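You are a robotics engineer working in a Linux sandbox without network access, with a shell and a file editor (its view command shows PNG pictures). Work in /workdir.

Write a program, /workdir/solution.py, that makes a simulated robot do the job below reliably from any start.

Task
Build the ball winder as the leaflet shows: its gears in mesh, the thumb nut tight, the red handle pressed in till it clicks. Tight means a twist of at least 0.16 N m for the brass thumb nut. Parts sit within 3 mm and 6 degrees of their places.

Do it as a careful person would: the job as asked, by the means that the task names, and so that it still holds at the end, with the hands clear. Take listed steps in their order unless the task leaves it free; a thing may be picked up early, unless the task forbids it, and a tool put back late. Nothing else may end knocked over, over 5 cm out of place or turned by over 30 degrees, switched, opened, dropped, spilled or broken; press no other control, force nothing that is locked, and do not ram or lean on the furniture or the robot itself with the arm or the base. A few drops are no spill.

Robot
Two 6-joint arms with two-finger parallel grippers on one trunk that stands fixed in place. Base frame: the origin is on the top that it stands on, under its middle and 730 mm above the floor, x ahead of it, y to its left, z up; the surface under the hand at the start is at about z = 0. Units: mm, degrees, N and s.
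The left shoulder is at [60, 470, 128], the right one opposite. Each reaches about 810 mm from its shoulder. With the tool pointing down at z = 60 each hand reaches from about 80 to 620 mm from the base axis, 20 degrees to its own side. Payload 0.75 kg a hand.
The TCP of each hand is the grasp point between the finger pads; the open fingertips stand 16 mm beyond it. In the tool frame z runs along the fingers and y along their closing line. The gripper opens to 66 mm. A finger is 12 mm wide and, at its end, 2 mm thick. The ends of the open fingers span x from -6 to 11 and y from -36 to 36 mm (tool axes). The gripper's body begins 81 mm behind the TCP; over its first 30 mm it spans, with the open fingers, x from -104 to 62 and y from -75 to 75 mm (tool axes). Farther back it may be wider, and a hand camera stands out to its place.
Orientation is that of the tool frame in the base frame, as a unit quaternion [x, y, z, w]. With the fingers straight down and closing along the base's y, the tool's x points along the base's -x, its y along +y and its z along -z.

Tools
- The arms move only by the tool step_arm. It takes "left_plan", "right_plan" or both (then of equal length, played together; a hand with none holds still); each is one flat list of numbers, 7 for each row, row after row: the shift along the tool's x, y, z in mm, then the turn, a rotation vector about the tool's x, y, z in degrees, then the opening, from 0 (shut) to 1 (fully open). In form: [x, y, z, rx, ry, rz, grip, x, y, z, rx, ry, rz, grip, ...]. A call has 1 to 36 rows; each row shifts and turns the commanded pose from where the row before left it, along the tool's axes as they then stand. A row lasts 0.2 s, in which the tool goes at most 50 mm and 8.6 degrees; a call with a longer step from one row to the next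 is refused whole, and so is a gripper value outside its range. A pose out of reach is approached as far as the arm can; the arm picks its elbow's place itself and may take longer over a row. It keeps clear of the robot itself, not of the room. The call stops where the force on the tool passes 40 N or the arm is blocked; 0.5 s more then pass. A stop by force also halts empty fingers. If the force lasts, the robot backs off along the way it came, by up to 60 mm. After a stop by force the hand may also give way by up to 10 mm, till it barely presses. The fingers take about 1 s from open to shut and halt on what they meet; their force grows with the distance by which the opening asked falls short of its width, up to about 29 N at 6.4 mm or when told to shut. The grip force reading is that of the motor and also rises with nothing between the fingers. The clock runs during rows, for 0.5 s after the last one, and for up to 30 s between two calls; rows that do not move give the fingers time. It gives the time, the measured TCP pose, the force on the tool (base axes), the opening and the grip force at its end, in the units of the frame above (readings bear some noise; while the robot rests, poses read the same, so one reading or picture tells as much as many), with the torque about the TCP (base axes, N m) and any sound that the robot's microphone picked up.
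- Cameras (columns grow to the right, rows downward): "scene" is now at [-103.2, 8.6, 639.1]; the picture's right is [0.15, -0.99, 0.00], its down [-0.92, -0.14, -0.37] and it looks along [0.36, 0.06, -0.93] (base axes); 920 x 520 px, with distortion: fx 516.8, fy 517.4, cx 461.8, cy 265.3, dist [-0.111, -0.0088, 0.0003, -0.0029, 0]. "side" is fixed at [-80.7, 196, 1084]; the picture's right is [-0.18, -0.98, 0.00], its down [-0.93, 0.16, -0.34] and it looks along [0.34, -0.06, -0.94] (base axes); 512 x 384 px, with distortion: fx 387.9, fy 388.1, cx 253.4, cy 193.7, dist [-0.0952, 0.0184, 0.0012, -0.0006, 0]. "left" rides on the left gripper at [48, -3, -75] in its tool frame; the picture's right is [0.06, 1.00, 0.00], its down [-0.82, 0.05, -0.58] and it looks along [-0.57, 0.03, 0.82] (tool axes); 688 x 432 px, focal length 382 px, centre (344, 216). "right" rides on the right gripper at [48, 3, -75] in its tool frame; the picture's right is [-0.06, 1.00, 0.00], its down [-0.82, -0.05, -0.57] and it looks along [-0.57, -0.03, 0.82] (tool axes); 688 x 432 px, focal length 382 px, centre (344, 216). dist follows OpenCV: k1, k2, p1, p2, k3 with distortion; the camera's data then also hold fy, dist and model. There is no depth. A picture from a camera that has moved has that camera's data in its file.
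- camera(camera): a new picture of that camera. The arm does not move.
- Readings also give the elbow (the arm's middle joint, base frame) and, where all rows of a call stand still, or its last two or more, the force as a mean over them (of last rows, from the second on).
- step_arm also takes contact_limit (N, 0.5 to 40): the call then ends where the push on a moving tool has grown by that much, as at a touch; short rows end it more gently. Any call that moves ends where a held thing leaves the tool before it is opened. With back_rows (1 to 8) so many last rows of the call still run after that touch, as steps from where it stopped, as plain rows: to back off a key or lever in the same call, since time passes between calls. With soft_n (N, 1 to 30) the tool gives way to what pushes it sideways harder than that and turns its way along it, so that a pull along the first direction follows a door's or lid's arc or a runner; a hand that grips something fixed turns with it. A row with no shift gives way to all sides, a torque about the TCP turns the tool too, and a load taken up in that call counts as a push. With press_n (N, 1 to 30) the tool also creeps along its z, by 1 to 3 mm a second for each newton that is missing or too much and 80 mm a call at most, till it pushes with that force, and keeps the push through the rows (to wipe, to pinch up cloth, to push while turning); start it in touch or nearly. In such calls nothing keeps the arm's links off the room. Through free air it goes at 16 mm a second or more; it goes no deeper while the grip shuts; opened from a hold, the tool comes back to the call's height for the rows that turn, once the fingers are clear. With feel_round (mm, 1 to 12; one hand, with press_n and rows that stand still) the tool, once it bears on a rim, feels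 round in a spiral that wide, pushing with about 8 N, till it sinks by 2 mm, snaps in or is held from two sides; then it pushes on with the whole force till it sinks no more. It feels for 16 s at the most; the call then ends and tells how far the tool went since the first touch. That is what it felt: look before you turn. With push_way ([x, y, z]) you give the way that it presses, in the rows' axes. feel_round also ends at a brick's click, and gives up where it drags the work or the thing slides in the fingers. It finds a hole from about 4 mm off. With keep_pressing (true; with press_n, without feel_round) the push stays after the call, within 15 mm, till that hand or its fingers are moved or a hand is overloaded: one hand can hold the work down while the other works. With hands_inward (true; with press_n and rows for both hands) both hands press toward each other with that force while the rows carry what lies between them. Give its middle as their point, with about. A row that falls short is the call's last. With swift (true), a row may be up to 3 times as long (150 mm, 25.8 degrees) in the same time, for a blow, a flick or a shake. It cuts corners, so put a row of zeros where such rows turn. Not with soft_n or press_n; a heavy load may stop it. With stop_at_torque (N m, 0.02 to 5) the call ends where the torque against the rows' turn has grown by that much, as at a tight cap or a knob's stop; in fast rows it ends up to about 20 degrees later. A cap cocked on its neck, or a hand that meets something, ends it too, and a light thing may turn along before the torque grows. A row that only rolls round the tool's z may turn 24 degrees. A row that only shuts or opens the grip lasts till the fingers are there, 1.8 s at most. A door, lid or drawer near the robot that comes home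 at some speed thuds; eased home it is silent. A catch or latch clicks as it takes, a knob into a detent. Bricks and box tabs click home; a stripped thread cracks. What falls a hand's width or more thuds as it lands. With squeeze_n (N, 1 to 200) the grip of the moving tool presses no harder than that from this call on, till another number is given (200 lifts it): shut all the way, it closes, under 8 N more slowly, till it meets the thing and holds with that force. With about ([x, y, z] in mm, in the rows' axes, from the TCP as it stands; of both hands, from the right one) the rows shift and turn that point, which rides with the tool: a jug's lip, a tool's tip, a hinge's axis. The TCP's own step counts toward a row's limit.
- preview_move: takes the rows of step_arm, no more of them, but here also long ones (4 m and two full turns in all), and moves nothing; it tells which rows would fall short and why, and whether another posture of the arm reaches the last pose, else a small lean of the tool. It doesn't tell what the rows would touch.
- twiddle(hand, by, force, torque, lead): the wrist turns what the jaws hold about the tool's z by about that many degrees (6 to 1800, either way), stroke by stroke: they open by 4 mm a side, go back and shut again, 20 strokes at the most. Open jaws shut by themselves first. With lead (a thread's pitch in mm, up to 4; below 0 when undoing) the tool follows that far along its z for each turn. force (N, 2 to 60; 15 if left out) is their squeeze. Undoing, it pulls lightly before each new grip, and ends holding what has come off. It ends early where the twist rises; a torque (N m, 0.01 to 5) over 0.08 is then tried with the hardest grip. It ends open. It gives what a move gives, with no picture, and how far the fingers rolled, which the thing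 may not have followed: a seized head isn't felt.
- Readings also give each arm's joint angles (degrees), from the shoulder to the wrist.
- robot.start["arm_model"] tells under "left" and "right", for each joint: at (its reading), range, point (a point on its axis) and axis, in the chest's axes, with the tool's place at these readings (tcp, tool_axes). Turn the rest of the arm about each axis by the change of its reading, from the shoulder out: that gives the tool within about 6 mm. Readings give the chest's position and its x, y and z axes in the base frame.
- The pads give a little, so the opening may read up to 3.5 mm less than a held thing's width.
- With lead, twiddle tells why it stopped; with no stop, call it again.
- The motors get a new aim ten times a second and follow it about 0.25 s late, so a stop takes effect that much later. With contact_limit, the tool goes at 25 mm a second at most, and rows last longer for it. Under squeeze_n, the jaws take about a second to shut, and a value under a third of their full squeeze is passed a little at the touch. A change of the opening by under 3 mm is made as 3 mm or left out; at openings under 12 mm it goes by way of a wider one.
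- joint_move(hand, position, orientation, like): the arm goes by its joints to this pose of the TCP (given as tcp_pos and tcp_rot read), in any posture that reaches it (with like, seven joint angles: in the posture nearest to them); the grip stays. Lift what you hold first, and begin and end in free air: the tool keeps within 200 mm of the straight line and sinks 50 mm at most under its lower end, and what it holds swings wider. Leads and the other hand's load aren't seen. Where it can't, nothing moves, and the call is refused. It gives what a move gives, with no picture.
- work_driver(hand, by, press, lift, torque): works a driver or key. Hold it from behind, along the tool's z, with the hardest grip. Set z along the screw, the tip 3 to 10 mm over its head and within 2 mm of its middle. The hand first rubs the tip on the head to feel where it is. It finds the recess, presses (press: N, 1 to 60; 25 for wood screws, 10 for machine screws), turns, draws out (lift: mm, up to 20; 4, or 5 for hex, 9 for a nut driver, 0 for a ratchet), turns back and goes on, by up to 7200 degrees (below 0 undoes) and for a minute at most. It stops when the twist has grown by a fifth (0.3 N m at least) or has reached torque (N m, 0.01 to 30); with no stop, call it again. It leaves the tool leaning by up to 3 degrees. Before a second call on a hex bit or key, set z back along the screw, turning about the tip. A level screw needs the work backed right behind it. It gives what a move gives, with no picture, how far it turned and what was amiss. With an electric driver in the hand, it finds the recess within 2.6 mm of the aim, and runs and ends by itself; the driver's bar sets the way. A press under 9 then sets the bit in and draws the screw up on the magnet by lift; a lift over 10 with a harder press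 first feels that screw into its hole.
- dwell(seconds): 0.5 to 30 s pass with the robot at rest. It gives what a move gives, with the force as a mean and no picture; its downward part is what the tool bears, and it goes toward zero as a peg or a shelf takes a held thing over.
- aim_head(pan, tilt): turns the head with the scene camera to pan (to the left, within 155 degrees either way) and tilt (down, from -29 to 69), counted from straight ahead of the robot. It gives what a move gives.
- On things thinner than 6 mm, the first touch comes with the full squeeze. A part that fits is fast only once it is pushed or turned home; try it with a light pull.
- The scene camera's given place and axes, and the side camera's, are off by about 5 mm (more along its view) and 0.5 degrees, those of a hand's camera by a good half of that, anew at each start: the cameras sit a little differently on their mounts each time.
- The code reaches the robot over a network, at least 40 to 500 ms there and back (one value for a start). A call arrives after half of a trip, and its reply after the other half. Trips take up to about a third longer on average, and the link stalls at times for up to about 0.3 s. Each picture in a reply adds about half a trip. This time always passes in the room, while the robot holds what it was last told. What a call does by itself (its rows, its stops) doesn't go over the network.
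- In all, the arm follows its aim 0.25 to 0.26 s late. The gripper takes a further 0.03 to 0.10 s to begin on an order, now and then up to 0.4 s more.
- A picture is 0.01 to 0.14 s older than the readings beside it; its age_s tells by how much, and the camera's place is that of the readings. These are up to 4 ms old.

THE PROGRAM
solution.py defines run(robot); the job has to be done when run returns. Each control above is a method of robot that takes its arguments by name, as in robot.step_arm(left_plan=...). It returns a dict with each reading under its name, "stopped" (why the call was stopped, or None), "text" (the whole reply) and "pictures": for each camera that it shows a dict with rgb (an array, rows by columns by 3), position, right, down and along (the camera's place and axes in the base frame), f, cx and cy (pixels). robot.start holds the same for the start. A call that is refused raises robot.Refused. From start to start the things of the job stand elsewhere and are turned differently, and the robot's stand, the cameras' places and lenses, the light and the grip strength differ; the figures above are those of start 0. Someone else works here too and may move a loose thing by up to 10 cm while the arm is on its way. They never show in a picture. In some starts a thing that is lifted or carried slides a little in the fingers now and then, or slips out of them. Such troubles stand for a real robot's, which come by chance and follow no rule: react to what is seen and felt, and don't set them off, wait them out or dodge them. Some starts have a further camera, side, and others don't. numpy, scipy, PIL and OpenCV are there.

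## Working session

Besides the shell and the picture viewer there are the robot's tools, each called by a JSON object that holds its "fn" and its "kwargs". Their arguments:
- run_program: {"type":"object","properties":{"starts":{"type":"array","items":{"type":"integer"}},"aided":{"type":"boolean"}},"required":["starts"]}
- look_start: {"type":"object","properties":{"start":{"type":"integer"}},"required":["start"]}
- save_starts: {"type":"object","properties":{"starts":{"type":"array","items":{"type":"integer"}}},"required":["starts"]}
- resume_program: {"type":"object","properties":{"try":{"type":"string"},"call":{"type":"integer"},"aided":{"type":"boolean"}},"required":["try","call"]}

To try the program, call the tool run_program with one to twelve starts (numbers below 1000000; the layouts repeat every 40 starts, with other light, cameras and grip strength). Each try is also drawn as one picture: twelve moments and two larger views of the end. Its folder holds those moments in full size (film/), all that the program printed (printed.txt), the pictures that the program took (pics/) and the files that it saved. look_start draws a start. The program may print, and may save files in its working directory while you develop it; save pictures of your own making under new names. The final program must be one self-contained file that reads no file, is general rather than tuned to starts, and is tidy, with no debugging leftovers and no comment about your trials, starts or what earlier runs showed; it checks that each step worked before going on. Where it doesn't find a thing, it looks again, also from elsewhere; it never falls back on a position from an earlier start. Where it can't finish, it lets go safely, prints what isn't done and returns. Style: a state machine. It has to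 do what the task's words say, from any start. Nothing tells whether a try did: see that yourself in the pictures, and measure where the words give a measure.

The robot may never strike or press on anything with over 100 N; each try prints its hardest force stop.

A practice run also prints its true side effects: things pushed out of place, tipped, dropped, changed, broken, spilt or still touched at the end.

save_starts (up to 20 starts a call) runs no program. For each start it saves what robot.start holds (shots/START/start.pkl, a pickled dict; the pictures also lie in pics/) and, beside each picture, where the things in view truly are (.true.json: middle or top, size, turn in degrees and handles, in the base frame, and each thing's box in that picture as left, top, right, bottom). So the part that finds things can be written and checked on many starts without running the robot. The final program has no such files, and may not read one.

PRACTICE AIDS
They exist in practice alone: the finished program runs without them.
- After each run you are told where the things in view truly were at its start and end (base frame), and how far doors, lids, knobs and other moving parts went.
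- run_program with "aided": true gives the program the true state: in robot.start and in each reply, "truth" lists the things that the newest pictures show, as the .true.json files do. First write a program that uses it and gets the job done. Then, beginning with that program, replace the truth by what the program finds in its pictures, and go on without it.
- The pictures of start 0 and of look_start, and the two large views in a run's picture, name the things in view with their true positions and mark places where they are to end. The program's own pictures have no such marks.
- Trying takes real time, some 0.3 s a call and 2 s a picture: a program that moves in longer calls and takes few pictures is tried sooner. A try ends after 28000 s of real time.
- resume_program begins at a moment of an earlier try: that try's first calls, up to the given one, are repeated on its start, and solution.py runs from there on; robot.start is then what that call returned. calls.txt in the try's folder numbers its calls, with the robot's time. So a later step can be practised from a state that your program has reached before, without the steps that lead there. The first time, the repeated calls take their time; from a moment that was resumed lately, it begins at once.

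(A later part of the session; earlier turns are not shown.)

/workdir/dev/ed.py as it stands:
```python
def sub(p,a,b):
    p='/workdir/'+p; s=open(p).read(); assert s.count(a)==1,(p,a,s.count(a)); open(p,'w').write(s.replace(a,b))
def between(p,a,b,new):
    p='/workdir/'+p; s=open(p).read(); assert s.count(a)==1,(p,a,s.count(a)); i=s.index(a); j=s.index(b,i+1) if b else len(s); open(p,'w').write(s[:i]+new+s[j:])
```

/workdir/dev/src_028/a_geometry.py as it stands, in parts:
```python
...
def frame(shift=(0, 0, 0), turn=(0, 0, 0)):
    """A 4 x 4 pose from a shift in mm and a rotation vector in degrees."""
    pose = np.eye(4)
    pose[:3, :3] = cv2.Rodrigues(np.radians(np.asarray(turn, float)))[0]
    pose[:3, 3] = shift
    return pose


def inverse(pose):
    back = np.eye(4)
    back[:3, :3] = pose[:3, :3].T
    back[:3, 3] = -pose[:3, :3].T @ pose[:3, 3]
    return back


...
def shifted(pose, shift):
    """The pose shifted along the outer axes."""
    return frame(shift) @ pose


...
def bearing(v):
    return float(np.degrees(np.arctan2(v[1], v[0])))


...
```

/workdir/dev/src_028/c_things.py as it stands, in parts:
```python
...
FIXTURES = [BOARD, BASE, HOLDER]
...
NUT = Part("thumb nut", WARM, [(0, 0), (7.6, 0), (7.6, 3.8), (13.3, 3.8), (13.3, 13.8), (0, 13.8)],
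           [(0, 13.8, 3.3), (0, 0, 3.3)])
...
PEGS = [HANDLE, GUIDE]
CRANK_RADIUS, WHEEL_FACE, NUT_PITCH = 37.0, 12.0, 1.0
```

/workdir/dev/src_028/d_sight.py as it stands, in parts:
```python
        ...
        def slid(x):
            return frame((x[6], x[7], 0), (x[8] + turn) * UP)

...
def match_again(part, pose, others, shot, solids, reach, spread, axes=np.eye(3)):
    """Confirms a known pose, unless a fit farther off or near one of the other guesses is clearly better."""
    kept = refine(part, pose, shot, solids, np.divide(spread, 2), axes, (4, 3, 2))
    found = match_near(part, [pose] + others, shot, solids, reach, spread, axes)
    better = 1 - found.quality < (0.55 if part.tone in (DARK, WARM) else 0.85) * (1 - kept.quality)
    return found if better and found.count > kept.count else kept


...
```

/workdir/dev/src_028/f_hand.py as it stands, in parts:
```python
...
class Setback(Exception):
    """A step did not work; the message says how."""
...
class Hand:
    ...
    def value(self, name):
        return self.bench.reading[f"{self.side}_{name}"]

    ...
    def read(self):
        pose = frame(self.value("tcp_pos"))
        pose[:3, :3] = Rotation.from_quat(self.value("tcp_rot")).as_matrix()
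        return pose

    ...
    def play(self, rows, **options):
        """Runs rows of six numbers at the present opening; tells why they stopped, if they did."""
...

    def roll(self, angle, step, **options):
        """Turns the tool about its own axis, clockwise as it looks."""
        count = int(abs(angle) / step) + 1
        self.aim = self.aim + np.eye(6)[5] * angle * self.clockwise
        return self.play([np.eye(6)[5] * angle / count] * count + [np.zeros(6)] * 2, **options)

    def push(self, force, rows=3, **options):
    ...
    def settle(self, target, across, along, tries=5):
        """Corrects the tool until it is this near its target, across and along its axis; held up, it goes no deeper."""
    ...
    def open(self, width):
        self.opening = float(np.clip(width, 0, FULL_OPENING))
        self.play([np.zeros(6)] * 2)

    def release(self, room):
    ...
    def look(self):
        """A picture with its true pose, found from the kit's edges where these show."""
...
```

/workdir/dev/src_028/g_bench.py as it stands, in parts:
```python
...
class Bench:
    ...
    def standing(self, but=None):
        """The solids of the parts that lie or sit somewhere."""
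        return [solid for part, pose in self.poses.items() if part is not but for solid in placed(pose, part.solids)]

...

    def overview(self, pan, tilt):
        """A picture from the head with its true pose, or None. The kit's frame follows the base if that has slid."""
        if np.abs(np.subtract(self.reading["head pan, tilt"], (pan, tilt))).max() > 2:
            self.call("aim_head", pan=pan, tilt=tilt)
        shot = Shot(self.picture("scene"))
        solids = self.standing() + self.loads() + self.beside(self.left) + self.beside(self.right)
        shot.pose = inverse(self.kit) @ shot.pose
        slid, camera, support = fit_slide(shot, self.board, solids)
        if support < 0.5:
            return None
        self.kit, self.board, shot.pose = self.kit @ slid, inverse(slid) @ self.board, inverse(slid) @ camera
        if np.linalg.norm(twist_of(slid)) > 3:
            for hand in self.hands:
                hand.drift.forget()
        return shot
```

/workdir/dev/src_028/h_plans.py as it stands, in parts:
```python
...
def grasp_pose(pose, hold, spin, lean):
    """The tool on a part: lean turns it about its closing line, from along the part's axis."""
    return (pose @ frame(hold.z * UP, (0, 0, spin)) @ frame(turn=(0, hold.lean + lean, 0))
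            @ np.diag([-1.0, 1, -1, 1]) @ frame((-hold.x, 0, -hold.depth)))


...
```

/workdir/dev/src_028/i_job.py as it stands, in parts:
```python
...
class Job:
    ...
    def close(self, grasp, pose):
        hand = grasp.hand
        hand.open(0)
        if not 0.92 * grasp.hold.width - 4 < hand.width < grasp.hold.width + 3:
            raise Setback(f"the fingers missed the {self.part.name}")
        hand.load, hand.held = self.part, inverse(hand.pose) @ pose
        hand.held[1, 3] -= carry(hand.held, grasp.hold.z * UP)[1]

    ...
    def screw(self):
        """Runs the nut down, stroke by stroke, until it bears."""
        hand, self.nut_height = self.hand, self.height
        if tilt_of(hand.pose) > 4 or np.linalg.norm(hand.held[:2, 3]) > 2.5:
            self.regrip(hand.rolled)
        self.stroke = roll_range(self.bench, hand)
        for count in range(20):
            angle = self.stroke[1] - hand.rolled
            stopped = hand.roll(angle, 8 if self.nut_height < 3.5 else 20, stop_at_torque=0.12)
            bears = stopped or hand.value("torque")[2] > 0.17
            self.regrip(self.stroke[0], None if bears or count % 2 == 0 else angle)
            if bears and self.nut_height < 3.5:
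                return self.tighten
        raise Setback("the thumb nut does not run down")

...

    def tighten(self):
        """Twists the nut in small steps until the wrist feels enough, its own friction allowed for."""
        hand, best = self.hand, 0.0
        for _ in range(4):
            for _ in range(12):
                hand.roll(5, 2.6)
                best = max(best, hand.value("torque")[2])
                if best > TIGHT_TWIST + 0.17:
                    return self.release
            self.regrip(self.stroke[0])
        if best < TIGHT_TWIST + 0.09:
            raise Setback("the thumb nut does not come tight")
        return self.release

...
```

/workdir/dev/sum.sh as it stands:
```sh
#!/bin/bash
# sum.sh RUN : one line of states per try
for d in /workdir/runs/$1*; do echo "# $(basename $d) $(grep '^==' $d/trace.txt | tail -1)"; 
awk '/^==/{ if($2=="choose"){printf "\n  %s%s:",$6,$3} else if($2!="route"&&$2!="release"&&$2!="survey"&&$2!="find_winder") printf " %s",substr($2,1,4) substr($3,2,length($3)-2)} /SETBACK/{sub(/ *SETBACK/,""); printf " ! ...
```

```bash
cd /workdir; cat src/b_edges.py
```

```text
# ---------------------------------------------------------------- outlines
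# An outline is an array with a row for each sample of an edge: its point, its
# direction, the way out of the face, and the face's colour against what is
# beside it (all zero: any contrast will do).

ANY = (0.0, 0.0, 0.0)
DARK = (-0.58, -0.58, -0.58)
WARM = (0.62, 0.15, -0.77)
TEAL = (-0.82, 0.38, 0.44)
RED = (0.82, -0.41, -0.41)
ORANGE = (0.72, -0.05, -0.69)
WHITE = (0.1, 0.4, 0.9)


def samples(points, along, out, tone):
    return np.hstack([np.broadcast_to(np.asarray(column, float), np.shape(points))
                      for column in (points, along, out, tone)])


def line(a, b, out, tone, step=4.0):
    a, b = np.asarray(a, float), np.asarray(b, float)
    count = max(int(np.linalg.norm(b - a) / step), 1)
    share = (np.arange(count)[:, None] + 0.5) / count
    return samples(a + share * (b - a), unit(b - a), out, tone)


def ring(centre, radius, tone, count=24):
    angle = np.arange(count) * 2 * np.pi / count
    out = np.c_[np.cos(angle), np.sin(angle), 0 * angle]
    return samples(np.asarray(centre, float) + radius * out, np.cross(UP, out), out, tone)


def rectangle(half_x, half_y, z, tone, step=4.0):
    corners = np.array([[half_x, half_y, z], [-half_x, half_y, z],
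                        [-half_x, -half_y, z], [half_x, -half_y, z]])
    return np.vstack([line(a, b, unit(np.cross(b - a, UP)), tone, step)
                      for a, b in zip(corners, np.roll(corners, -1, 0))])


def flanks(eye, low, high, tone, step=3.0, axis=(0.0, 0.0)):
    """The two outlines of a cone from low to high, each (radius, z), seen from eye."""
    (r0, z0), (r1, z1) = low, high
    foot = np.array([axis[0], axis[1], 0.0])
    eye = eye - foot
    radius = r0 + (r1 - r0) * (eye[2] - z0) / (z1 - z0)
    distance = np.hypot(eye[0], eye[1])
    if abs(radius) > 0.9 * distance:
        return np.zeros((0, 12))
    spread = np.degrees(np.arccos(radius / distance))
    outs = [heading(bearing(eye) + side * spread) for side in (-1, 1)]
    return np.vstack([line(foot + r0 * out + z0 * UP, foot + r1 * out + z1 * UP, out, tone, step)
                      for out in outs])


def moved(pose, outline):
    turned = outline[:, :9].reshape(-1, 3, 3) @ pose[:3, :3].T
    turned[:, 0] += pose[:3, 3]
    return np.hstack([turned.reshape(-1, 9), outline[:, 9:]])


class Shot:
    """A picture with its lens; `blocked` marks the pixels that the fingers cover."""

    def __init__(self, picture):
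        self.rgb = cv2.GaussianBlur(picture["rgb"].astype(np.float32), (0, 0), 0.7)
        self.height, self.width = self.rgb.shape[:2]
        self.focal = np.array([picture["f"], picture.get("fy", picture["f"])], float)
        self.centre = np.array([picture["cx"], picture["cy"]], float) - 0.5
        self.dist = np.asarray(picture.get("dist", np.zeros(5)), float)
        u, _, v = np.linalg.svd(np.c_[picture["right"], picture["down"], picture["along"]])
        self.pose = frame(picture["position"])
        self.pose[:3, :3] = u @ v
        self.blocked = np.zeros((self.height, self.width), np.uint8)
        self.anchored, self.blurred = False, {}

    def project(self, points):
        """Pixels of points given in the camera's own frame."""
        flat = points[..., :2] / np.maximum(points[..., 2:], 5.0)
        if self.dist.any():
            k1, k2, p1, p2, k3 = self.dist
            x, y = flat[..., 0], flat[..., 1]
            r2 = np.minimum(x * x + y * y, 1.6)
            gain = 1 + r2 * (k1 + r2 * (k2 + r2 * k3))
            flat = np.stack([x * gain + 2 * p1 * x * y + p2 * (r2 + 2 * x * x),
                             y * gain + p1 * (r2 + 2 * y * y) + 2 * p2 * x * y], -1)
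        return flat * self.focal + self.centre

    def pixels(self, points):
        return self.project(carry(inverse(self.pose), points))

    def rays(self, pixels):
        flat = (np.asarray(pixels, float).reshape(-1, 1, 2) - self.centre) / self.focal
        flat = cv2.undistortPoints(flat, np.eye(3), self.dist).reshape(-1, 2)
        return np.c_[flat, np.ones(len(flat))] @ self.pose[:3, :3].T

    def on_level(self, pixels, z):
        rays, eye = self.rays(pixels), self.pose[:3, 3]
        return eye + rays * ((z - eye[2]) / np.minimum(rays[:, 2], -0.05))[:, None]

    def sees(self, points, margin=3):
        u, v = np.round(self.project(points)).astype(int).T
        seen = ((points[:, 2] > 20) & (u >= margin) & (u < self.width - margin)
                & (v >= margin) & (v < self.height - margin))
        seen[seen] = self.blocked[v[seen], u[seen]] == 0
        return seen

    def colours(self, pixels):
        grid = pixels.reshape(len(pixels), -1, 2).astype(np.float32)
        found = cv2.remap(self.rgb, grid, None, cv2.INTER_LINEAR, borderMode=cv2.BORDER_REPLICATE)
        return found.reshape(pixels.shape[:-1] + (3,))

    def across(self, outline):
        """Pixels of an outline (camera frame), with the normals that point out of its faces."""
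        at = self.project(outline[:, :3])
        along = unit(self.project(outline[:, :3] + 0.1 * outline[:, 3:6]) - at)
        out = self.project(outline[:, :3] + 0.1 * outline[:, 6:9]) - at
        normal = np.c_[along[:, 1], -along[:, 0]]
        return at, normal * np.where(np.sum(normal * out, 1) < 0, -1, 1)[:, None]

    def contrast(self, outline, reach):
        """How well each offset along the normals shows the edge, and the colour steps there."""
        at, normal = self.across(outline)
        steps = np.arange(-reach - 2, reach + 3)[None, :, None]
        track = at[:, None] + steps * normal[:, None]
        side = np.c_[-normal[:, 1], normal[:, 0]][:, None]
        colour = sum(self.colours(track + k * side) for k in (-1.3, 0, 1.3)) / 3
        level = np.log(colour + 10)
        rise = level[:, :-2] - level[:, 2:]
        tone = outline[:, None, 9:]
        score = np.where(tone.any(2), np.sum(rise * tone, 2), 0.6 * np.linalg.norm(rise, axis=2))
        return at, normal, score, colour[:, :-2] - colour[:, 2:]

    def seek(self, outline, reach):
        """For each sample: the nearest edge's pixel, the normal, and how clear it is (0 to 1)."""
        at, normal, score, steps = self.contrast(outline, reach)
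        rows = np.arange(len(at))
        offsets = np.arange(-reach, reach + 1)
        peaks = (score[:, 1:-1] >= score[:, :-2]) & (score[:, 1:-1] >= score[:, 2:])
        best = np.argmax(score[:, 1:-1] * peaks * np.exp(-0.5 * (offsets / (0.7 * reach)) ** 2), 1) + 1
        clear = np.clip((score[rows, best] - 0.025) / 0.06, 0, 1) * peaks[rows, best - 1]
        slope = np.sum(steps * unit(steps[rows, best])[:, None], 2)
        near = np.clip(best[:, None] + np.arange(-1, 2), 1, 2 * reach + 1)
        best = near[rows, np.argmax(slope[rows[:, None], near], 1)]
        before, top, after = (slope[rows, best + k] for k in (-1, 0, 1))
        fine = np.clip(0.5 * (after - before) / np.maximum(2 * top - before - after, 1e-3), -0.7, 0.7)
        return at + (best - reach - 1 + fine)[:, None] * normal, normal, clear

    def best_shift(self, outline, reach):
        """The shift in pixels that lays an outline best on the picture's edges, and its score."""
        outline = outline[::1 + len(outline) // 150]
        at, normal = self.across(outline)
        step = 1 + reach // 12
        offsets = np.arange(-reach, reach + 1, step)
        u = np.clip(np.round(at[:, :1]).astype(int) + offsets, 0, self.width - 1)
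        v = np.clip(np.round(at[:, 1:]).astype(int) + offsets, 0, self.height - 1)
        slope = self.slope(max(0.7 * step, 1.5))[v[:, :, None], u[:, None, :]]
        weights = (-outline[:, 9:, None] * normal[:, None, :]).reshape(-1, 6).astype(np.float32)
        votes = np.tanh(np.einsum("nvuk,nk->nvu", slope, weights) / 0.1).mean(0)
        votes = votes * (1 - 0.05 * (offsets[:, None] ** 2 + offsets ** 2) / reach ** 2)
        row, column = np.unravel_index(np.argmax(votes), votes.shape)
        return np.array([offsets[column], offsets[row]], float), float(votes[row, column])

    def slope(self, blur):
        """How the colours change to the right and downward, at this scale in pixels."""
        if blur not in self.blurred:
            level = cv2.GaussianBlur(np.log(self.rgb + 10), (0, 0), blur) * blur / 6
            slope = np.stack([cv2.Sobel(level, cv2.CV_32F, 1, 0), cv2.Sobel(level, cv2.CV_32F, 0, 1)], -1)
            slope[self.blocked > 0] = 0
            self.blurred[blur] = slope.reshape(self.height, self.width, 6)
        return self.blurred[blur]


def slopes(function, x, step=0.05):
    """A function's value at x and its Jacobian."""
    value = function(x)
    return value, np.stack([(function(x + step * e) - value) / step for e in np.eye(len(x))], -1)


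Fit = namedtuple("Fit", "x covariance support count evidence")


def fit_outlines(views, covariance, reaches=(8, 5, 3, 2), search=0):
    """Finds the parameters x (zero before, with this covariance) that lay outlines on edges.

    A view is (shot, place, outline): place(x) is a thing's pose in the camera's frame, and
    outline(pose) gives its unhidden samples. With search, each view is first slid over the picture.
    """
    prior = np.linalg.inv(covariance)
    x = np.zeros(len(prior))
    for reach in ([0] if search else []) + list(reaches):
        rows, misses, clears = [], [], []
        for shot, place, outline in views:
            pose = place(x)
            own = outline(pose)
            own = own[shot.sees(carry(pose, own[:, :3]))]
            if len(own) < 4:
                continue
            at, jacobian = slopes(lambda y: shot.project(carry(place(y), own[:, :3])), x)
            if reach:
                target, normal, clear = shot.seek(moved(pose, own), reach)
                rows.append(np.einsum("ni,nik->nk", normal, jacobian))
                misses.append(np.sum((target - at) * normal, 1))
                clears.append(clear)
            else:
                shift, _ = shot.best_shift(moved(pose, own), search)
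                rows.append(jacobian.reshape(-1, len(x)))
                misses.append(np.tile(shift, len(own)))
                clears.append(np.full(2 * len(own), 1.0 / len(own)))
        if not rows:
            return Fit(x, np.asarray(covariance), 0.0, 0, np.zeros_like(prior))
        rows, misses, clears = np.vstack(rows), np.concatenate(misses), np.concatenate(clears)
        step = np.zeros(len(x))
        for scale in (max(reach, 1) * np.array([1.0, 0.6, 0.4, 0.3, 0.25]) if reach else [1e3]):
            weight = clears / (1 + ((misses - rows @ step) / scale) ** 2) ** 2 / max(reach / 3, 1) ** 2
            evidence = rows.T @ (rows * weight[:, None])
            step = np.linalg.solve(evidence + prior, rows.T @ (weight * misses) - prior @ x)
        x = x + step
    count = float(np.sum(clears * (np.abs(misses - rows @ step) < 1.0)))
    return Fit(x, np.linalg.inv(evidence + prior), count / len(clears), count, evidence)
```

```bash
cd /workdir; cat > /tmp/e1.py <<'E'
exec(open('/workdir/dev/ed.py').read())
sub('src/i_job.py',"< hand.width < grasp.hold.width + 3:","< hand.width < 1.12 * grasp.hold.width + 2:")
between('src/i_job.py',"        for count in range(20):\n","    def tighten(self):",'''        for _ in range(20):
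            stopped = hand.roll(self.stroke[1] - hand.rolled, 8 if self.nut_height < 3.5 else 20, stop_at_torque=0.12)
            bears = stopped or hand.value("torque")[2] > 0.17
            self.regrip(self.stroke[0])
            if bears and self.nut_height < 3.5:
                return self.tighten
        raise Setback("the thumb nut does not run down")

    def regrip(self, rolled):
        """Lets the nut go, rolls the hand back and takes it again where it shows: the base may have slid along."""
        bench, hand = self.bench, self.hand
        hand.load = None
        hand.open(self.grasp.hold.width + 12)
        hand.roll(rolled - hand.rolled, 22)
        shot = hand.look()
        pose, *others = (shifted(self.seat, (self.nut_height + more) * UP) for more in (0, 3, -3))
        seen = match_again(NUT, pose, others, shot, FIXTURES + bench.standing(), 4, (0.5, 0.5, 3, 1, 1, 1))
        if seen.quality < 0.25:
            raise Setback("the thumb nut does not show on its post")
        x, y, self.nut_height = (seen.pose - self.seat)[:3, 3]
        if not shot.anchored:
            bench.follow(frame((x, y, 0)))
        pose = frame(self.seat[:3, 3] + self.nut_height * UP)
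        tool = grasp_pose(pose, self.grasp.hold, bearing(-hand.pose[:3, 0]), 0)
        hand.settle(shifted(tool, -0.5 * UP), across=1.3, along=2, tries=4)
        self.close(self.grasp, pose)

''')
sub('src/c_things.py',"CRANK_RADIUS, WHEEL_FACE, NUT_PITCH = 37.0, 12.0, 1.0","CRANK_RADIUS, WHEEL_FACE = 37.0, 12.0")
sub('src/g_bench.py','''        self.kit, self.board, shot.pose = self.kit @ slid, inverse(slid) @ self.board, inverse(slid) @ camera
''','''        self.follow(slid)
        shot.pose = inverse(slid) @ camera
''')
sub('src/g_bench.py','''    def overview(self, pan, tilt):
        """A picture from the head with its true pose, or None. The kit's frame follows the base if that has slid."""
''','''    def follow(self, slid):
        """Moves the kit's frame along with the base, which has slid on the board."""
        self.kit, self.board = self.kit @ slid, inverse(slid) @ self.board

    def overview(self, pan, tilt):
        """A picture from the head with its true pose, or None; it also shows where the base now stands."""
''')
sub('src/f_hand.py','''        return self.play([np.eye(6)[5] * angle / count] * count + [np.zeros(6)] * 2, **options)
''','''        return self.stay([np.eye(6)[5] * angle / count] * count, **options)
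''')
sub('src/f_hand.py','''    def roll(self, angle, step, **options):''','''    def stay(self, rows=(), **options):
        """Runs rows that leave the arm's aim alone, and notes how far the fingers' work pulls it through its slack."""
        before = self.joints
        stopped = self.play([*rows] + [np.zeros(6)] * 2, **options)
        if not stopped:
            self.slack = self.slack - np.r_[(self.joints - before)[:5], 0]
        return stopped

    def roll(self, angle, step, **options):''')
sub('src/f_hand.py','''        self.play([np.zeros(6)] * 2)
''','''        self.stay()
''')
E
python3 /tmp/e1.py; grep -n "NUT_PITCH" src/*.py dev/*.py; dev/build.sh dev
```

```text
  2   5 115 solution.py
```

{"fn": "run_program", "kwargs": {"starts": [120,121,122,123,124,125,126,127,128,129,130,131]}}

```text
start 120: the program ran to its end; ended at 595 s after 323 calls; force stops 0; side effects: none; picture: runs/029_start120/film.png
truly, at the start (base frame, mm): small gear middle [258.0, -145.0, 20.0], turned 78.0 degrees; yarn spindle middle [124.0, 282.0, 67.0], turned 71.0 degrees; crank wheel middle [150.0, -205.0, 24.0], turned -90.0 degrees; yarn guide middle [250.0, 270.0, 63.0], turned -90.0 degrees; brass thumb nut middle [234.0, -64.0, 16.0], turned -77.0 degrees; crank handle middle [203.0, 212.0, 17.0], turned 112.0 degrees; winder project board middle [190.0, 20.0, 14.0], turned -90.0 degrees; ball winder base middle [145.0, 25.0, 49.0], turned -90.0 degrees; red jumper middle [466.0, -107.0, 24.0], its own corners (two of the hem, then the upper outer ends) [[479.0, -11.0, 5.0], [554.0, -193.0, 3.0], [491.0, -150.0, 8.0], [411.0, -113.0, 3.0]], the middle of its top edge [532.0, -83.0, 1.0], 20% lying open; ball winder leaflet middle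 [460.0, 300.0, 133.0], turned -90.0 degrees
truly, at the end (base frame, mm): small gear middle [146.0, 29.0, 50.0], turned 62.0 degrees; yarn spindle middle [146.0, 71.0, 96.0], turned 106.0 degrees; crank wheel middle [146.0, -49.0, 54.0], turned -119.0 degrees; yarn guide middle [146.0, 146.0, 73.0], turned -93.0 degrees; brass thumb nut middle [146.0, -49.0, 77.0], turned -53.0 degrees; crank handle middle [128.0, -81.0, 76.0], turned 65.0 degrees; ball winder leaflet middle [460.0, 300.0, 133.0], turned -90.0 degrees
The ball winder is built.

start 121: the program ran to its end; ended at 606 s after 325 calls; force stops 0; side effects: none; picture: runs/029_start121/film.png
truly, at the start (base frame, mm): small gear middle [304.0, 139.0, 20.0], turned 75.0 degrees; yarn spindle middle [95.0, 272.0, 67.0], turned 62.0 degrees; crank wheel middle [268.0, -224.0, 24.0], turned -1.0 degrees; yarn guide middle [250.0, 270.0, 63.0], turned -90.0 degrees; brass thumb nut middle [101.0, -180.0, 16.0], turned 133.0 degrees; crank handle middle [243.0, -42.0, 17.0], turned -115.0 degrees; winder project board middle [190.0, 20.0, 14.0], turned -90.0 degrees; ball winder base middle [145.0, 25.0, 49.0], turned -90.0 degrees; red jumper middle [466.0, -107.0, 24.0], its own corners (two of the hem, then the upper outer ends) [[479.0, -11.0, 5.0], [554.0, -193.0, 3.0], [491.0, -150.0, 8.0], [411.0, -112.0, 3.0]], the middle of its top edge [532.0, -83.0, 1.0], 20% lying open; ball winder leaflet middle [482.0, 290.0, 133.0], turned -86.0 degrees
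truly, at the end (base frame, mm): small gear middle [145.0, 30.0, 50.0], turned 178.0 degrees; yarn spindle middle [146.0, 72.0, 96.0], turned 91.0 degrees; crank wheel middle [145.0, -48.0, 54.0], turned -6.0 degrees; yarn guide middle [145.0, 147.0, 73.0], turned -89.0 degrees; brass thumb nut middle [146.0, -48.0, 77.0], turned 70.0 degrees; crank handle middle [182.0, -52.0, 76.0], turned 35.0 degrees; ball winder leaflet middle [482.0, 290.0, 133.0], turned -86.0 degrees
The ball winder is built.

start 122: the program ran to its end; ended at 655 s after 347 calls; force stops 0; side effects: none; picture: runs/029_start122/film.png
truly, at the start (base frame, mm): small gear middle [292.0, 200.0, 20.0], turned -24.0 degrees; yarn spindle middle [79.0, 249.0, 67.0], turned -134.0 degrees; crank wheel middle [259.0, -220.0, 24.0], turned -3.0 degrees; yarn guide middle [250.0, 270.0, 63.0], turned -90.0 degrees; brass thumb nut middle [254.0, 58.0, 16.0], turned -115.0 degrees; crank handle middle [305.0, -58.0, 15.0], turned -3.0 degrees; ball winder leaflet middle [464.0, 241.0, 133.0], turned -85.0 degrees; winder project board middle [190.0, 20.0, 14.0], turned -90.0 degrees; ball winder base middle [145.0, 25.0, 49.0], turned -90.0 degrees; red jumper middle [466.0, -107.0, 24.0], its own corners (two of the hem, then the upper outer ends) [[479.0, -11.0, 5.0], [554.0, -193.0, 3.0], [491.0, -150.0, 8.0], [411.0, -113.0, 3.0]], the middle of its top edge [532.0, -83.0, 1.0], 20% lying open
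truly, at the end (base frame, mm): small gear middle [144.0, 28.0, 50.0], turned -28.0 degrees; yarn spindle middle [145.0, 70.0, 96.0], turned -85.0 degrees; crank wheel middle [144.0, -50.0, 54.0], turned -16.0 degrees; yarn guide middle [145.0, 145.0, 73.0], turned -89.0 degrees; brass thumb nut middle [144.0, -50.0, 77.0], turned 157.0 degrees; crank handle middle [180.0, -60.0, 76.0], turned 6.0 degrees; ball winder leaflet middle [464.0, 241.0, 133.0], turned -85.0 degrees
Setback: the left arm was stopped: stopped in row 8 (left hand): the held thing left the tool; the commanded pose is now the measured one.
The ball winder is built.

start 123: the program ran to its end; ended at 601 s after 331 calls; force stops 0; side effects: none; picture: runs/029_start123/film.png
truly, at the start (base frame, mm): small gear middle [279.0, 64.0, 20.0], turned 100.0 degrees; yarn spindle middle [123.0, 243.0, 67.0], turned -112.0 degrees; crank wheel middle [217.0, -206.0, 24.0], turned 115.0 degrees; yarn guide middle [250.0, 270.0, 63.0], turned -90.0 degrees; brass thumb nut middle [282.0, -63.0, 16.0], turned 162.0 degrees; crank handle middle [185.0, 330.0, 13.0], turned 136.0 degrees; ball winder leaflet middle [490.0, 241.0, 133.0], turned -78.0 degrees; winder project board middle [190.0, 20.0, 14.0], turned -90.0 degrees; red jumper middle [466.0, -107.0, 24.0], its own corners (two of the hem, then the upper outer ends) [[479.0, -11.0, 5.0], [554.0, -193.0, 3.0], [491.0, -150.0, 8.0], [411.0, -112.0, 3.0]], the middle of its top edge [532.0, -83.0, 1.0], 20% lying open; ball winder base middle [145.0, 25.0, 49.0], turned -90.0 degrees
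truly, at the end (base frame, mm): small gear middle [143.0, 27.0, 50.0], turned 123.0 degrees; yarn spindle middle [144.0, 69.0, 96.0], turned -88.0 degrees; crank wheel middle [143.0, -50.0, 54.0], turned 103.0 degrees; yarn guide middle [144.0, 145.0, 73.0], turned -90.0 degrees; brass thumb nut middle [143.0, -50.0, 77.0], turned 152.0 degrees; crank handle middle [134.0, -14.0, 76.0], turned 83.0 degrees; ball winder leaflet middle [490.0, 241.0, 133.0], turned -78.0 degrees
Setback: the small gear is not where it was.
The ball winder is built.

start 124: the program ran to its end; ended at 568 s after 319 calls; force stops 0; side effects: none; picture: runs/029_start124/film.png
truly, at the start (base frame, mm): small gear middle [296.0, -136.0, 20.0], turned -143.0 degrees; yarn spindle middle [109.0, 270.0, 67.0], turned 165.0 degrees; crank wheel middle [80.0, -212.0, 24.0], turned 131.0 degrees; yarn guide middle [250.0, 270.0, 63.0], turned -90.0 degrees; brass thumb nut middle [259.0, 149.0, 16.0], turned 53.0 degrees; crank handle middle [336.0, 170.0, 8.0], turned 168.0 degrees; ball winder leaflet middle [474.0, 226.0, 133.0], turned -92.0 degrees; winder project board middle [190.0, 20.0, 14.0], turned -90.0 degrees; red jumper middle [466.0, -107.0, 24.0], its own corners (two of the hem, then the upper outer ends) [[479.0, -11.0, 5.0], [554.0, -193.0, 3.0], [491.0, -150.0, 8.0], [411.0, -112.0, 3.0]], the middle of its top edge [532.0, -83.0, 1.0], 20% lying open; ball winder base middle [145.0, 25.0, 49.0], turned -90.0 degrees
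truly, at the end (base frame, mm): small gear middle [145.0, 30.0, 50.0], turned -147.0 degrees; yarn spindle middle [146.0, 72.0, 96.0], turned -174.0 degrees; crank wheel middle [145.0, -48.0, 54.0], turned 74.0 degrees; yarn guide middle [146.0, 146.0, 73.0], turned -90.0 degrees; brass thumb nut middle [145.0, -48.0, 77.0], turned 76.0 degrees; crank handle middle [155.0, -13.0, 76.0], turned -146.0 degrees; ball winder leaflet middle [474.0, 226.0, 133.0], turned -92.0 degrees
The ball winder is built.

start 125: the program ran to its end; ended at 540 s after 306 calls; force stops 0; side effects: none; picture: runs/029_start125/film.png
truly, at the start (base frame, mm): small gear middle [303.0, 27.0, 20.0], turned 20.0 degrees; yarn spindle middle [165.0, 292.0, 67.0], turned -124.0 degrees; crank wheel middle [150.0, -205.0, 24.0], turned -90.0 degrees; yarn guide middle [250.0, 270.0, 63.0], turned -90.0 degrees; brass thumb nut middle [294.0, 170.0, 16.0], turned -140.0 degrees; crank handle middle [240.0, -51.0, 17.0], turned -100.0 degrees; red jumper middle [466.0, -107.0, 24.0], its own corners (two of the hem, then the upper outer ends) [[479.0, -11.0, 5.0], [554.0, -193.0, 3.0], [491.0, -150.0, 8.0], [411.0, -112.0, 3.0]], the middle of its top edge [532.0, -83.0, 1.0], 20% lying open; ball winder leaflet middle [486.0, 276.0, 133.0], turned -97.0 degrees; winder project board middle [190.0, 20.0, 14.0], turned -90.0 degrees; ball winder base middle [145.0, 25.0, 49.0], turned -90.0 degrees
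truly, at the end (base frame, mm): small gear middle [145.0, 29.0, 50.0], turned 103.0 degrees; yarn spindle middle [145.0, 71.0, 96.0], turned -125.0 degrees; crank wheel middle [145.0, -48.0, 54.0], turned -124.0 degrees; yarn guide middle [145.0, 146.0, 73.0], turned -90.0 degrees; brass thumb nut middle [145.0, -49.0, 77.0], turned 47.0 degrees; crank handle middle [124.0, -79.0, 76.0], turned -116.0 degrees; ball winder leaflet middle [486.0, 276.0, 133.0], turned -97.0 degrees
The ball winder is built.

start 126: the program ran to its end; ended at 599 s after 340 calls; force stops 0; side effects: none; picture: runs/029_start126/film.png
truly, at the start (base frame, mm): small gear middle [304.0, 33.0, 20.0], turned 23.0 degrees; yarn spindle middle [89.0, 283.0, 67.0], turned 103.0 degrees; crank wheel middle [188.0, -197.0, 24.0], turned -80.0 degrees; yarn guide middle [250.0, 270.0, 63.0], turned -90.0 degrees; brass thumb nut middle [293.0, -193.0, 16.0], turned -97.0 degrees; crank handle middle [222.0, 206.0, 17.0], turned 90.0 degrees; winder project board middle [190.0, 20.0, 14.0], turned -90.0 degrees; ball winder base middle [145.0, 25.0, 49.0], turned -90.0 degrees; red jumper middle [466.0, -107.0, 24.0], its own corners (two of the hem, then the upper outer ends) [[479.0, -11.0, 5.0], [554.0, -193.0, 3.0], [491.0, -150.0, 8.0], [411.0, -112.0, 3.0]], the middle of its top edge [532.0, -83.0, 1.0], 20% lying open; ball winder leaflet middle [462.0, 287.0, 133.0], turned -87.0 degrees
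truly, at the end (base frame, mm): small gear middle [144.0, 27.0, 50.0], turned 102.0 degrees; yarn spindle middle [144.0, 70.0, 96.0], turned 123.0 degrees; crank wheel middle [144.0, -50.0, 54.0], turned -103.0 degrees; yarn guide middle [145.0, 145.0, 73.0], turned -90.0 degrees; brass thumb nut middle [143.0, -50.0, 77.0], turned -112.0 degrees; crank handle middle [135.0, -86.0, 76.0], turned 75.0 degrees; ball winder leaflet middle [462.0, 287.0, 133.0], turned -87.0 degrees
The ball winder is built.

start 127: the program ran to its end; ended at 584 s after 314 calls; force stops 0; side effects: none; picture: runs/029_start127/film.png
truly, at the start (base frame, mm): small gear middle [272.0, 138.0, 20.0], turned -132.0 degrees; yarn spindle middle [117.0, 314.0, 67.0], turned 12.0 degrees; crank wheel middle [277.0, -138.0, 24.0], turned 85.0 degrees; yarn guide middle [250.0, 270.0, 63.0], turned -90.0 degrees; brass thumb nut middle [238.0, -7.0, 16.0], turned -45.0 degrees; crank handle middle [284.0, 223.0, 17.0], turned -86.0 degrees; ball winder leaflet middle [467.0, 259.0, 133.0], turned -80.0 degrees; red jumper middle [466.0, -107.0, 24.0], its own corners (two of the hem, then the upper outer ends) [[479.0, -11.0, 5.0], [554.0, -193.0, 3.0], [491.0, -150.0, 8.0], [411.0, -113.0, 3.0]], the middle of its top edge [532.0, -83.0, 1.0], 20% lying open; winder project board middle [190.0, 20.0, 14.0], turned -90.0 degrees; ball winder base middle [145.0, 25.0, 49.0], turned -90.0 degrees
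truly, at the end (base frame, mm): small gear middle [146.0, 27.0, 50.0], turned -105.0 degrees; yarn spindle middle [145.0, 70.0, 96.0], turned 27.0 degrees; crank wheel middle [145.0, -50.0, 54.0], turned 66.0 degrees; yarn guide middle [146.0, 145.0, 73.0], turned -89.0 degrees; brass thumb nut middle [145.0, -50.0, 77.0], turned -24.0 degrees; crank handle middle [160.0, -17.0, 76.0], turned -31.0 degrees; ball winder leaflet middle [467.0, 259.0, 133.0], turned -80.0 degrees
Setback: the right arm cannot reach there.
The ball winder is built.

start 128: the program ran to its end; ended at 565 s after 309 calls; force stops 0; side effects: none; picture: runs/029_start128/film.png
truly, at the start (base frame, mm): small gear middle [290.0, 57.0, 20.0], turned -36.0 degrees; yarn spindle middle [132.0, 311.0, 67.0], turned 50.0 degrees; crank wheel middle [150.0, -205.0, 24.0], turned -90.0 degrees; yarn guide middle [250.0, 270.0, 63.0], turned -90.0 degrees; brass thumb nut middle [282.0, -115.0, 16.0], turned 124.0 degrees; crank handle middle [253.0, 131.0, 17.0], turned 82.0 degrees; ball winder leaflet middle [499.0, 231.0, 133.0], turned -97.0 degrees; red jumper middle [466.0, -107.0, 24.0], its own corners (two of the hem, then the upper outer ends) [[479.0, -11.0, 5.0], [554.0, -193.0, 3.0], [491.0, -150.0, 8.0], [411.0, -113.0, 3.0]], the middle of its top edge [532.0, -83.0, 1.0], 20% lying open; winder project board middle [190.0, 20.0, 14.0], turned -90.0 degrees; ball winder base middle [145.0, 25.0, 49.0], turned -90.0 degrees
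truly, at the end (base frame, mm): small gear middle [144.0, 27.0, 50.0], turned -27.0 degrees; yarn spindle middle [145.0, 69.0, 96.0], turned 49.0 degrees; crank wheel middle [143.0, -50.0, 54.0], turned -114.0 degrees; yarn guide middle [145.0, 144.0, 73.0], turned -90.0 degrees; brass thumb nut middle [143.0, -50.0, 77.0], turned 113.0 degrees; crank handle middle [128.0, -84.0, 76.0], turned 75.0 degrees; ball winder leaflet middle [499.0, 231.0, 133.0], turned -97.0 degrees
The ball winder is built.

start 129: the program ran to its end; ended at 763 s after 372 calls; force stops 0; side effects: none; picture: runs/029_start129/film.png
truly, at the start (base frame, mm): small gear middle [299.0, 149.0, 20.0], turned -154.0 degrees; yarn spindle middle [93.0, 287.0, 67.0], turned 51.0 degrees; crank wheel middle [100.0, -187.0, 24.0], turned -177.0 degrees; yarn guide middle [250.0, 270.0, 63.0], turned -90.0 degrees; brass thumb nut middle [315.0, -139.0, 9.0], turned 137.0 degrees; crank handle middle [317.0, -6.0, 13.0], turned -39.0 degrees; ball winder leaflet middle [460.0, 233.0, 133.0], turned -89.0 degrees; winder project board middle [190.0, 20.0, 14.0], turned -90.0 degrees; ball winder base middle [145.0, 25.0, 49.0], turned -90.0 degrees; red jumper middle [466.0, -107.0, 24.0], its own corners (two of the hem, then the upper outer ends) [[479.0, -11.0, 5.0], [554.0, -193.0, 3.0], [491.0, -150.0, 8.0], [411.0, -112.0, 3.0]], the middle of its top edge [532.0, -83.0, 1.0], 20% lying open
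truly, at the end (base frame, mm): small gear middle [146.0, 26.0, 50.0], turned -131.0 degrees; yarn spindle middle [145.0, 68.0, 96.0], turned 58.0 degrees; crank wheel middle [146.0, -51.0, 54.0], turned 141.0 degrees; yarn guide middle [146.0, 143.0, 73.0], turned -90.0 degrees; brass thumb nut middle [146.0, -51.0, 77.0], turned -141.0 degrees; crank handle middle [117.0, -28.0, 76.0], turned -158.0 degrees; ball winder leaflet middle [460.0, 233.0, 133.0], turned -89.0 degrees
Setback: the thumb nut does not go in.
Setback: the thumb nut does not show in the fingers.
Setback: the thumb nut does not show in the fingers.
The ball winder is built.

start 130: the program ran to its end; ended at 709 s after 344 calls; force stops 0; side effects: none; picture: runs/029_start130/film.png
truly, at the start (base frame, mm): small gear middle [179.0, 194.0, 20.0], turned -91.0 degrees; yarn spindle middle [81.0, 263.0, 67.0], turned 108.0 degrees; crank wheel middle [107.0, -258.0, 24.0], turned -42.0 degrees; yarn guide middle [250.0, 220.0, 63.0], turned -90.0 degrees; brass thumb nut middle [313.0, 121.0, 11.0], turned -101.0 degrees; crank handle middle [316.0, -53.0, 8.0], turned -20.0 degrees; ball winder leaflet middle [486.0, 190.0, 133.0], turned -78.0 degrees; ball winder base middle [145.0, -25.0, 49.0], turned -90.0 degrees; winder project board middle [190.0, -30.0, 14.0], turned -90.0 degrees; red jumper middle [466.0, -157.0, 24.0], its own corners (two of the hem, then the upper outer ends) [[479.0, -61.0, 5.0], [554.0, -243.0, 3.0], [491.0, -200.0, 8.0], [411.0, -162.0, 3.0]], the middle of its top edge [532.0, -133.0, 1.0], 20% lying open
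truly, at the end (base frame, mm): small gear middle [145.0, -21.0, 50.0], turned -24.0 degrees; yarn spindle middle [145.0, 21.0, 96.0], turned 154.0 degrees; crank wheel middle [145.0, -98.0, 54.0], turned -78.0 degrees; yarn guide middle [145.0, 96.0, 73.0], turned -91.0 degrees; brass thumb nut middle [145.0, -99.0, 77.0], turned 171.0 degrees; crank handle middle [152.0, -134.0, 76.0], turned -34.0 degrees; ball winder leaflet middle [486.0, 190.0, 133.0], turned -78.0 degrees; red jumper middle [466.0, -157.0, 24.0], its own corners (two of the hem, then the upper outer ends) [[479.0, -61.0, 5.0], [554.0, -243.0, 3.0], [491.0, -200.0, 8.0], [411.0, -162.0, 3.0]], the middle of its top edge [532.0, -133.0, 1.0], 20% lying open
Setback: the thumb nut slipped out.
The ball winder is built.

start 131: the program ran to its end; ended at 530 s after 327 calls; force stops 0; side effects: none; picture: runs/029_start131/film.png
truly, at the start (base frame, mm): small gear middle [249.0, 92.0, 20.0], turned 10.0 degrees; yarn spindle middle [83.0, 304.0, 67.0], turned 29.0 degrees; crank wheel middle [140.0, -216.0, 24.0], turned -22.0 degrees; yarn guide middle [250.0, 270.0, 63.0], turned -90.0 degrees; brass thumb nut middle [239.0, -35.0, 16.0], turned -145.0 degrees; crank handle middle [273.0, 179.0, 17.0], turned 40.0 degrees; ball winder leaflet middle [491.0, 268.0, 133.0], turned -79.0 degrees; winder project board middle [190.0, 20.0, 14.0], turned -90.0 degrees; ball winder base middle [145.0, 25.0, 49.0], turned -90.0 degrees; red jumper middle [466.0, -107.0, 24.0], its own corners (two of the hem, then the upper outer ends) [[479.0, -11.0, 5.0], [554.0, -193.0, 3.0], [491.0, -150.0, 8.0], [411.0, -113.0, 3.0]], the middle of its top edge [532.0, -83.0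, 1.0], 20% lying open
truly, at the end (base frame, mm): small gear middle [144.0, 28.0, 50.0], turned 24.0 degrees; yarn spindle middle [145.0, 71.0, 96.0], turned 51.0 degrees; crank wheel middle [144.0, -49.0, 54.0], turned -66.0 degrees; yarn guide middle [145.0, 145.0, 73.0], turned -90.0 degrees; brass thumb nut middle [144.0, -49.0, 77.0], turned -147.0 degrees; crank handle middle [159.0, -83.0, 76.0], turned 76.0 degrees; ball winder leaflet middle [491.0, 268.0, 133.0], turned -79.0 degrees
The ball winder is built.
```

```bash
cd /workdir; dev/sum.sh 029 | grep -E '^#|!!|~' | cut -c1-600
```

```text
# 029_start120 == finish [321] t=588.4 real=859  left
# 029_start121 == finish [323] t=599.4 real=882  left
  crank[95]: appr105~~ take110~ alig116 ente121 lowe126 veri134
  thumb[138]: appr138 take143 alig149 ente154 scre159~~~~~~~~~ tigh228 veri234
# 029_start122 == finish [345] t=649.0 real=911  left
  small[7]: appr17 take22~ alig27 ente32 lowe38 veri47
  crank[89]: appr99 take104~ alig110 ente115 lowe121 veri130
  thumb[134]: appr134 take139 alig146 !! the left arm was stopped: stopped in row 8 (left hand): the held thing left the tool; the commanded pose is now the measured one!! reco147 sear152
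  thumb[181]: appr181 take187 alig193 ente198 scre204~~ tigh249 veri258~
# 029_start123 == finish [329] t=593.9 real=861  left
  small[7]: appr17 !! the small gear is not where it was!! reco23 sear28
  thumb[153]: appr153 take158~ alig163 ente168 scre174~~~~~~~~~~ tigh236 veri243
  handle[253]: appr253 take258~ hand263 sigh281 ente285 pres291 <snap> veri297
# 029_start124 == finish [317] t=561.1 real=783  left
  small[7]: appr17~ take22~ alig27 ente32 lowe39 veri49
  thumb[134]: appr134 take139 alig145 ente150 scre158~~~~ tigh222 veri228
  handle[235]: appr235~ take240~ hand248 sigh268 ente272 pres278 <snap> veri283
# 029_start125 == finish [304] t=533.1 real=777  left
  small[7]: appr17~ take22~ alig28 ente33 lowe40 veri50
  thumb[133]: appr133 take138~ alig146 ente151 scre157 tigh211 veri215
# 029_start126 == finish [338] t=591.9 real=857  left
  small[7]: appr17 take22~ alig32 ente37 lowe43 veri53
  thumb[137]: appr137 take143~ alig148 ente153 scre160~~~ tigh225 veri233
# 029_start127 == finish [312] t=578.1 real=843  left
  crank[92]: appr102 take107~ alig113 ente118 lowe125 veri134
  thumb[138]: appr138 take143 alig148 ente153 scre159~ tigh208 veri213
  handle[223]: appr223 take229 hand235 !! the right arm cannot reach there!! reco240 hand246 sigh264 ente268 pres273 <snap> veri280
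# 029_start128 == finish [307] t=558.9 real=883  left
  small[7]: appr17~ take22~ alig27 ente32 lowe39 veri48
  thumb[132]: appr132 take137 alig142 ente147 scre154~~~~~~~~~~ tigh220 veri224~
  handle[231]: appr231 take236~ hand241 sigh259 ente263 pres268 <snap> veri274
# 029_start129 == finish [370] t=756.0 real=1046  left
  small[7]: appr17~ take22~ alig28 ente33 lowe39 veri49
  thumb[131]: appr131~ take137 alig144 ente149 !! the thumb nut does not go in!! reco155 alig158 !! the thumb nut does not show in the fingers!! reco161 !! the thumb nut does not show in the fingers!! reco164 set_166 sear174
  handle[284]: appr284~ take289~ hand294 sigh312 ente316 pres320 <snap> veri327
# 029_start130 == finish [342] t=702.7 real=1018  left
  thumb[129]: appr129~ take135 !! the thumb nut slipped out!! reco141 sear147
  thumb[150]: appr150~ take156~ set_161 sear171
# 029_start131 == finish [325] t=523.6 real=763  left
  thumb[133]: appr133 take139 alig145 ente150 scre156~~~~~~~~~~~~ tigh228 veri235
```

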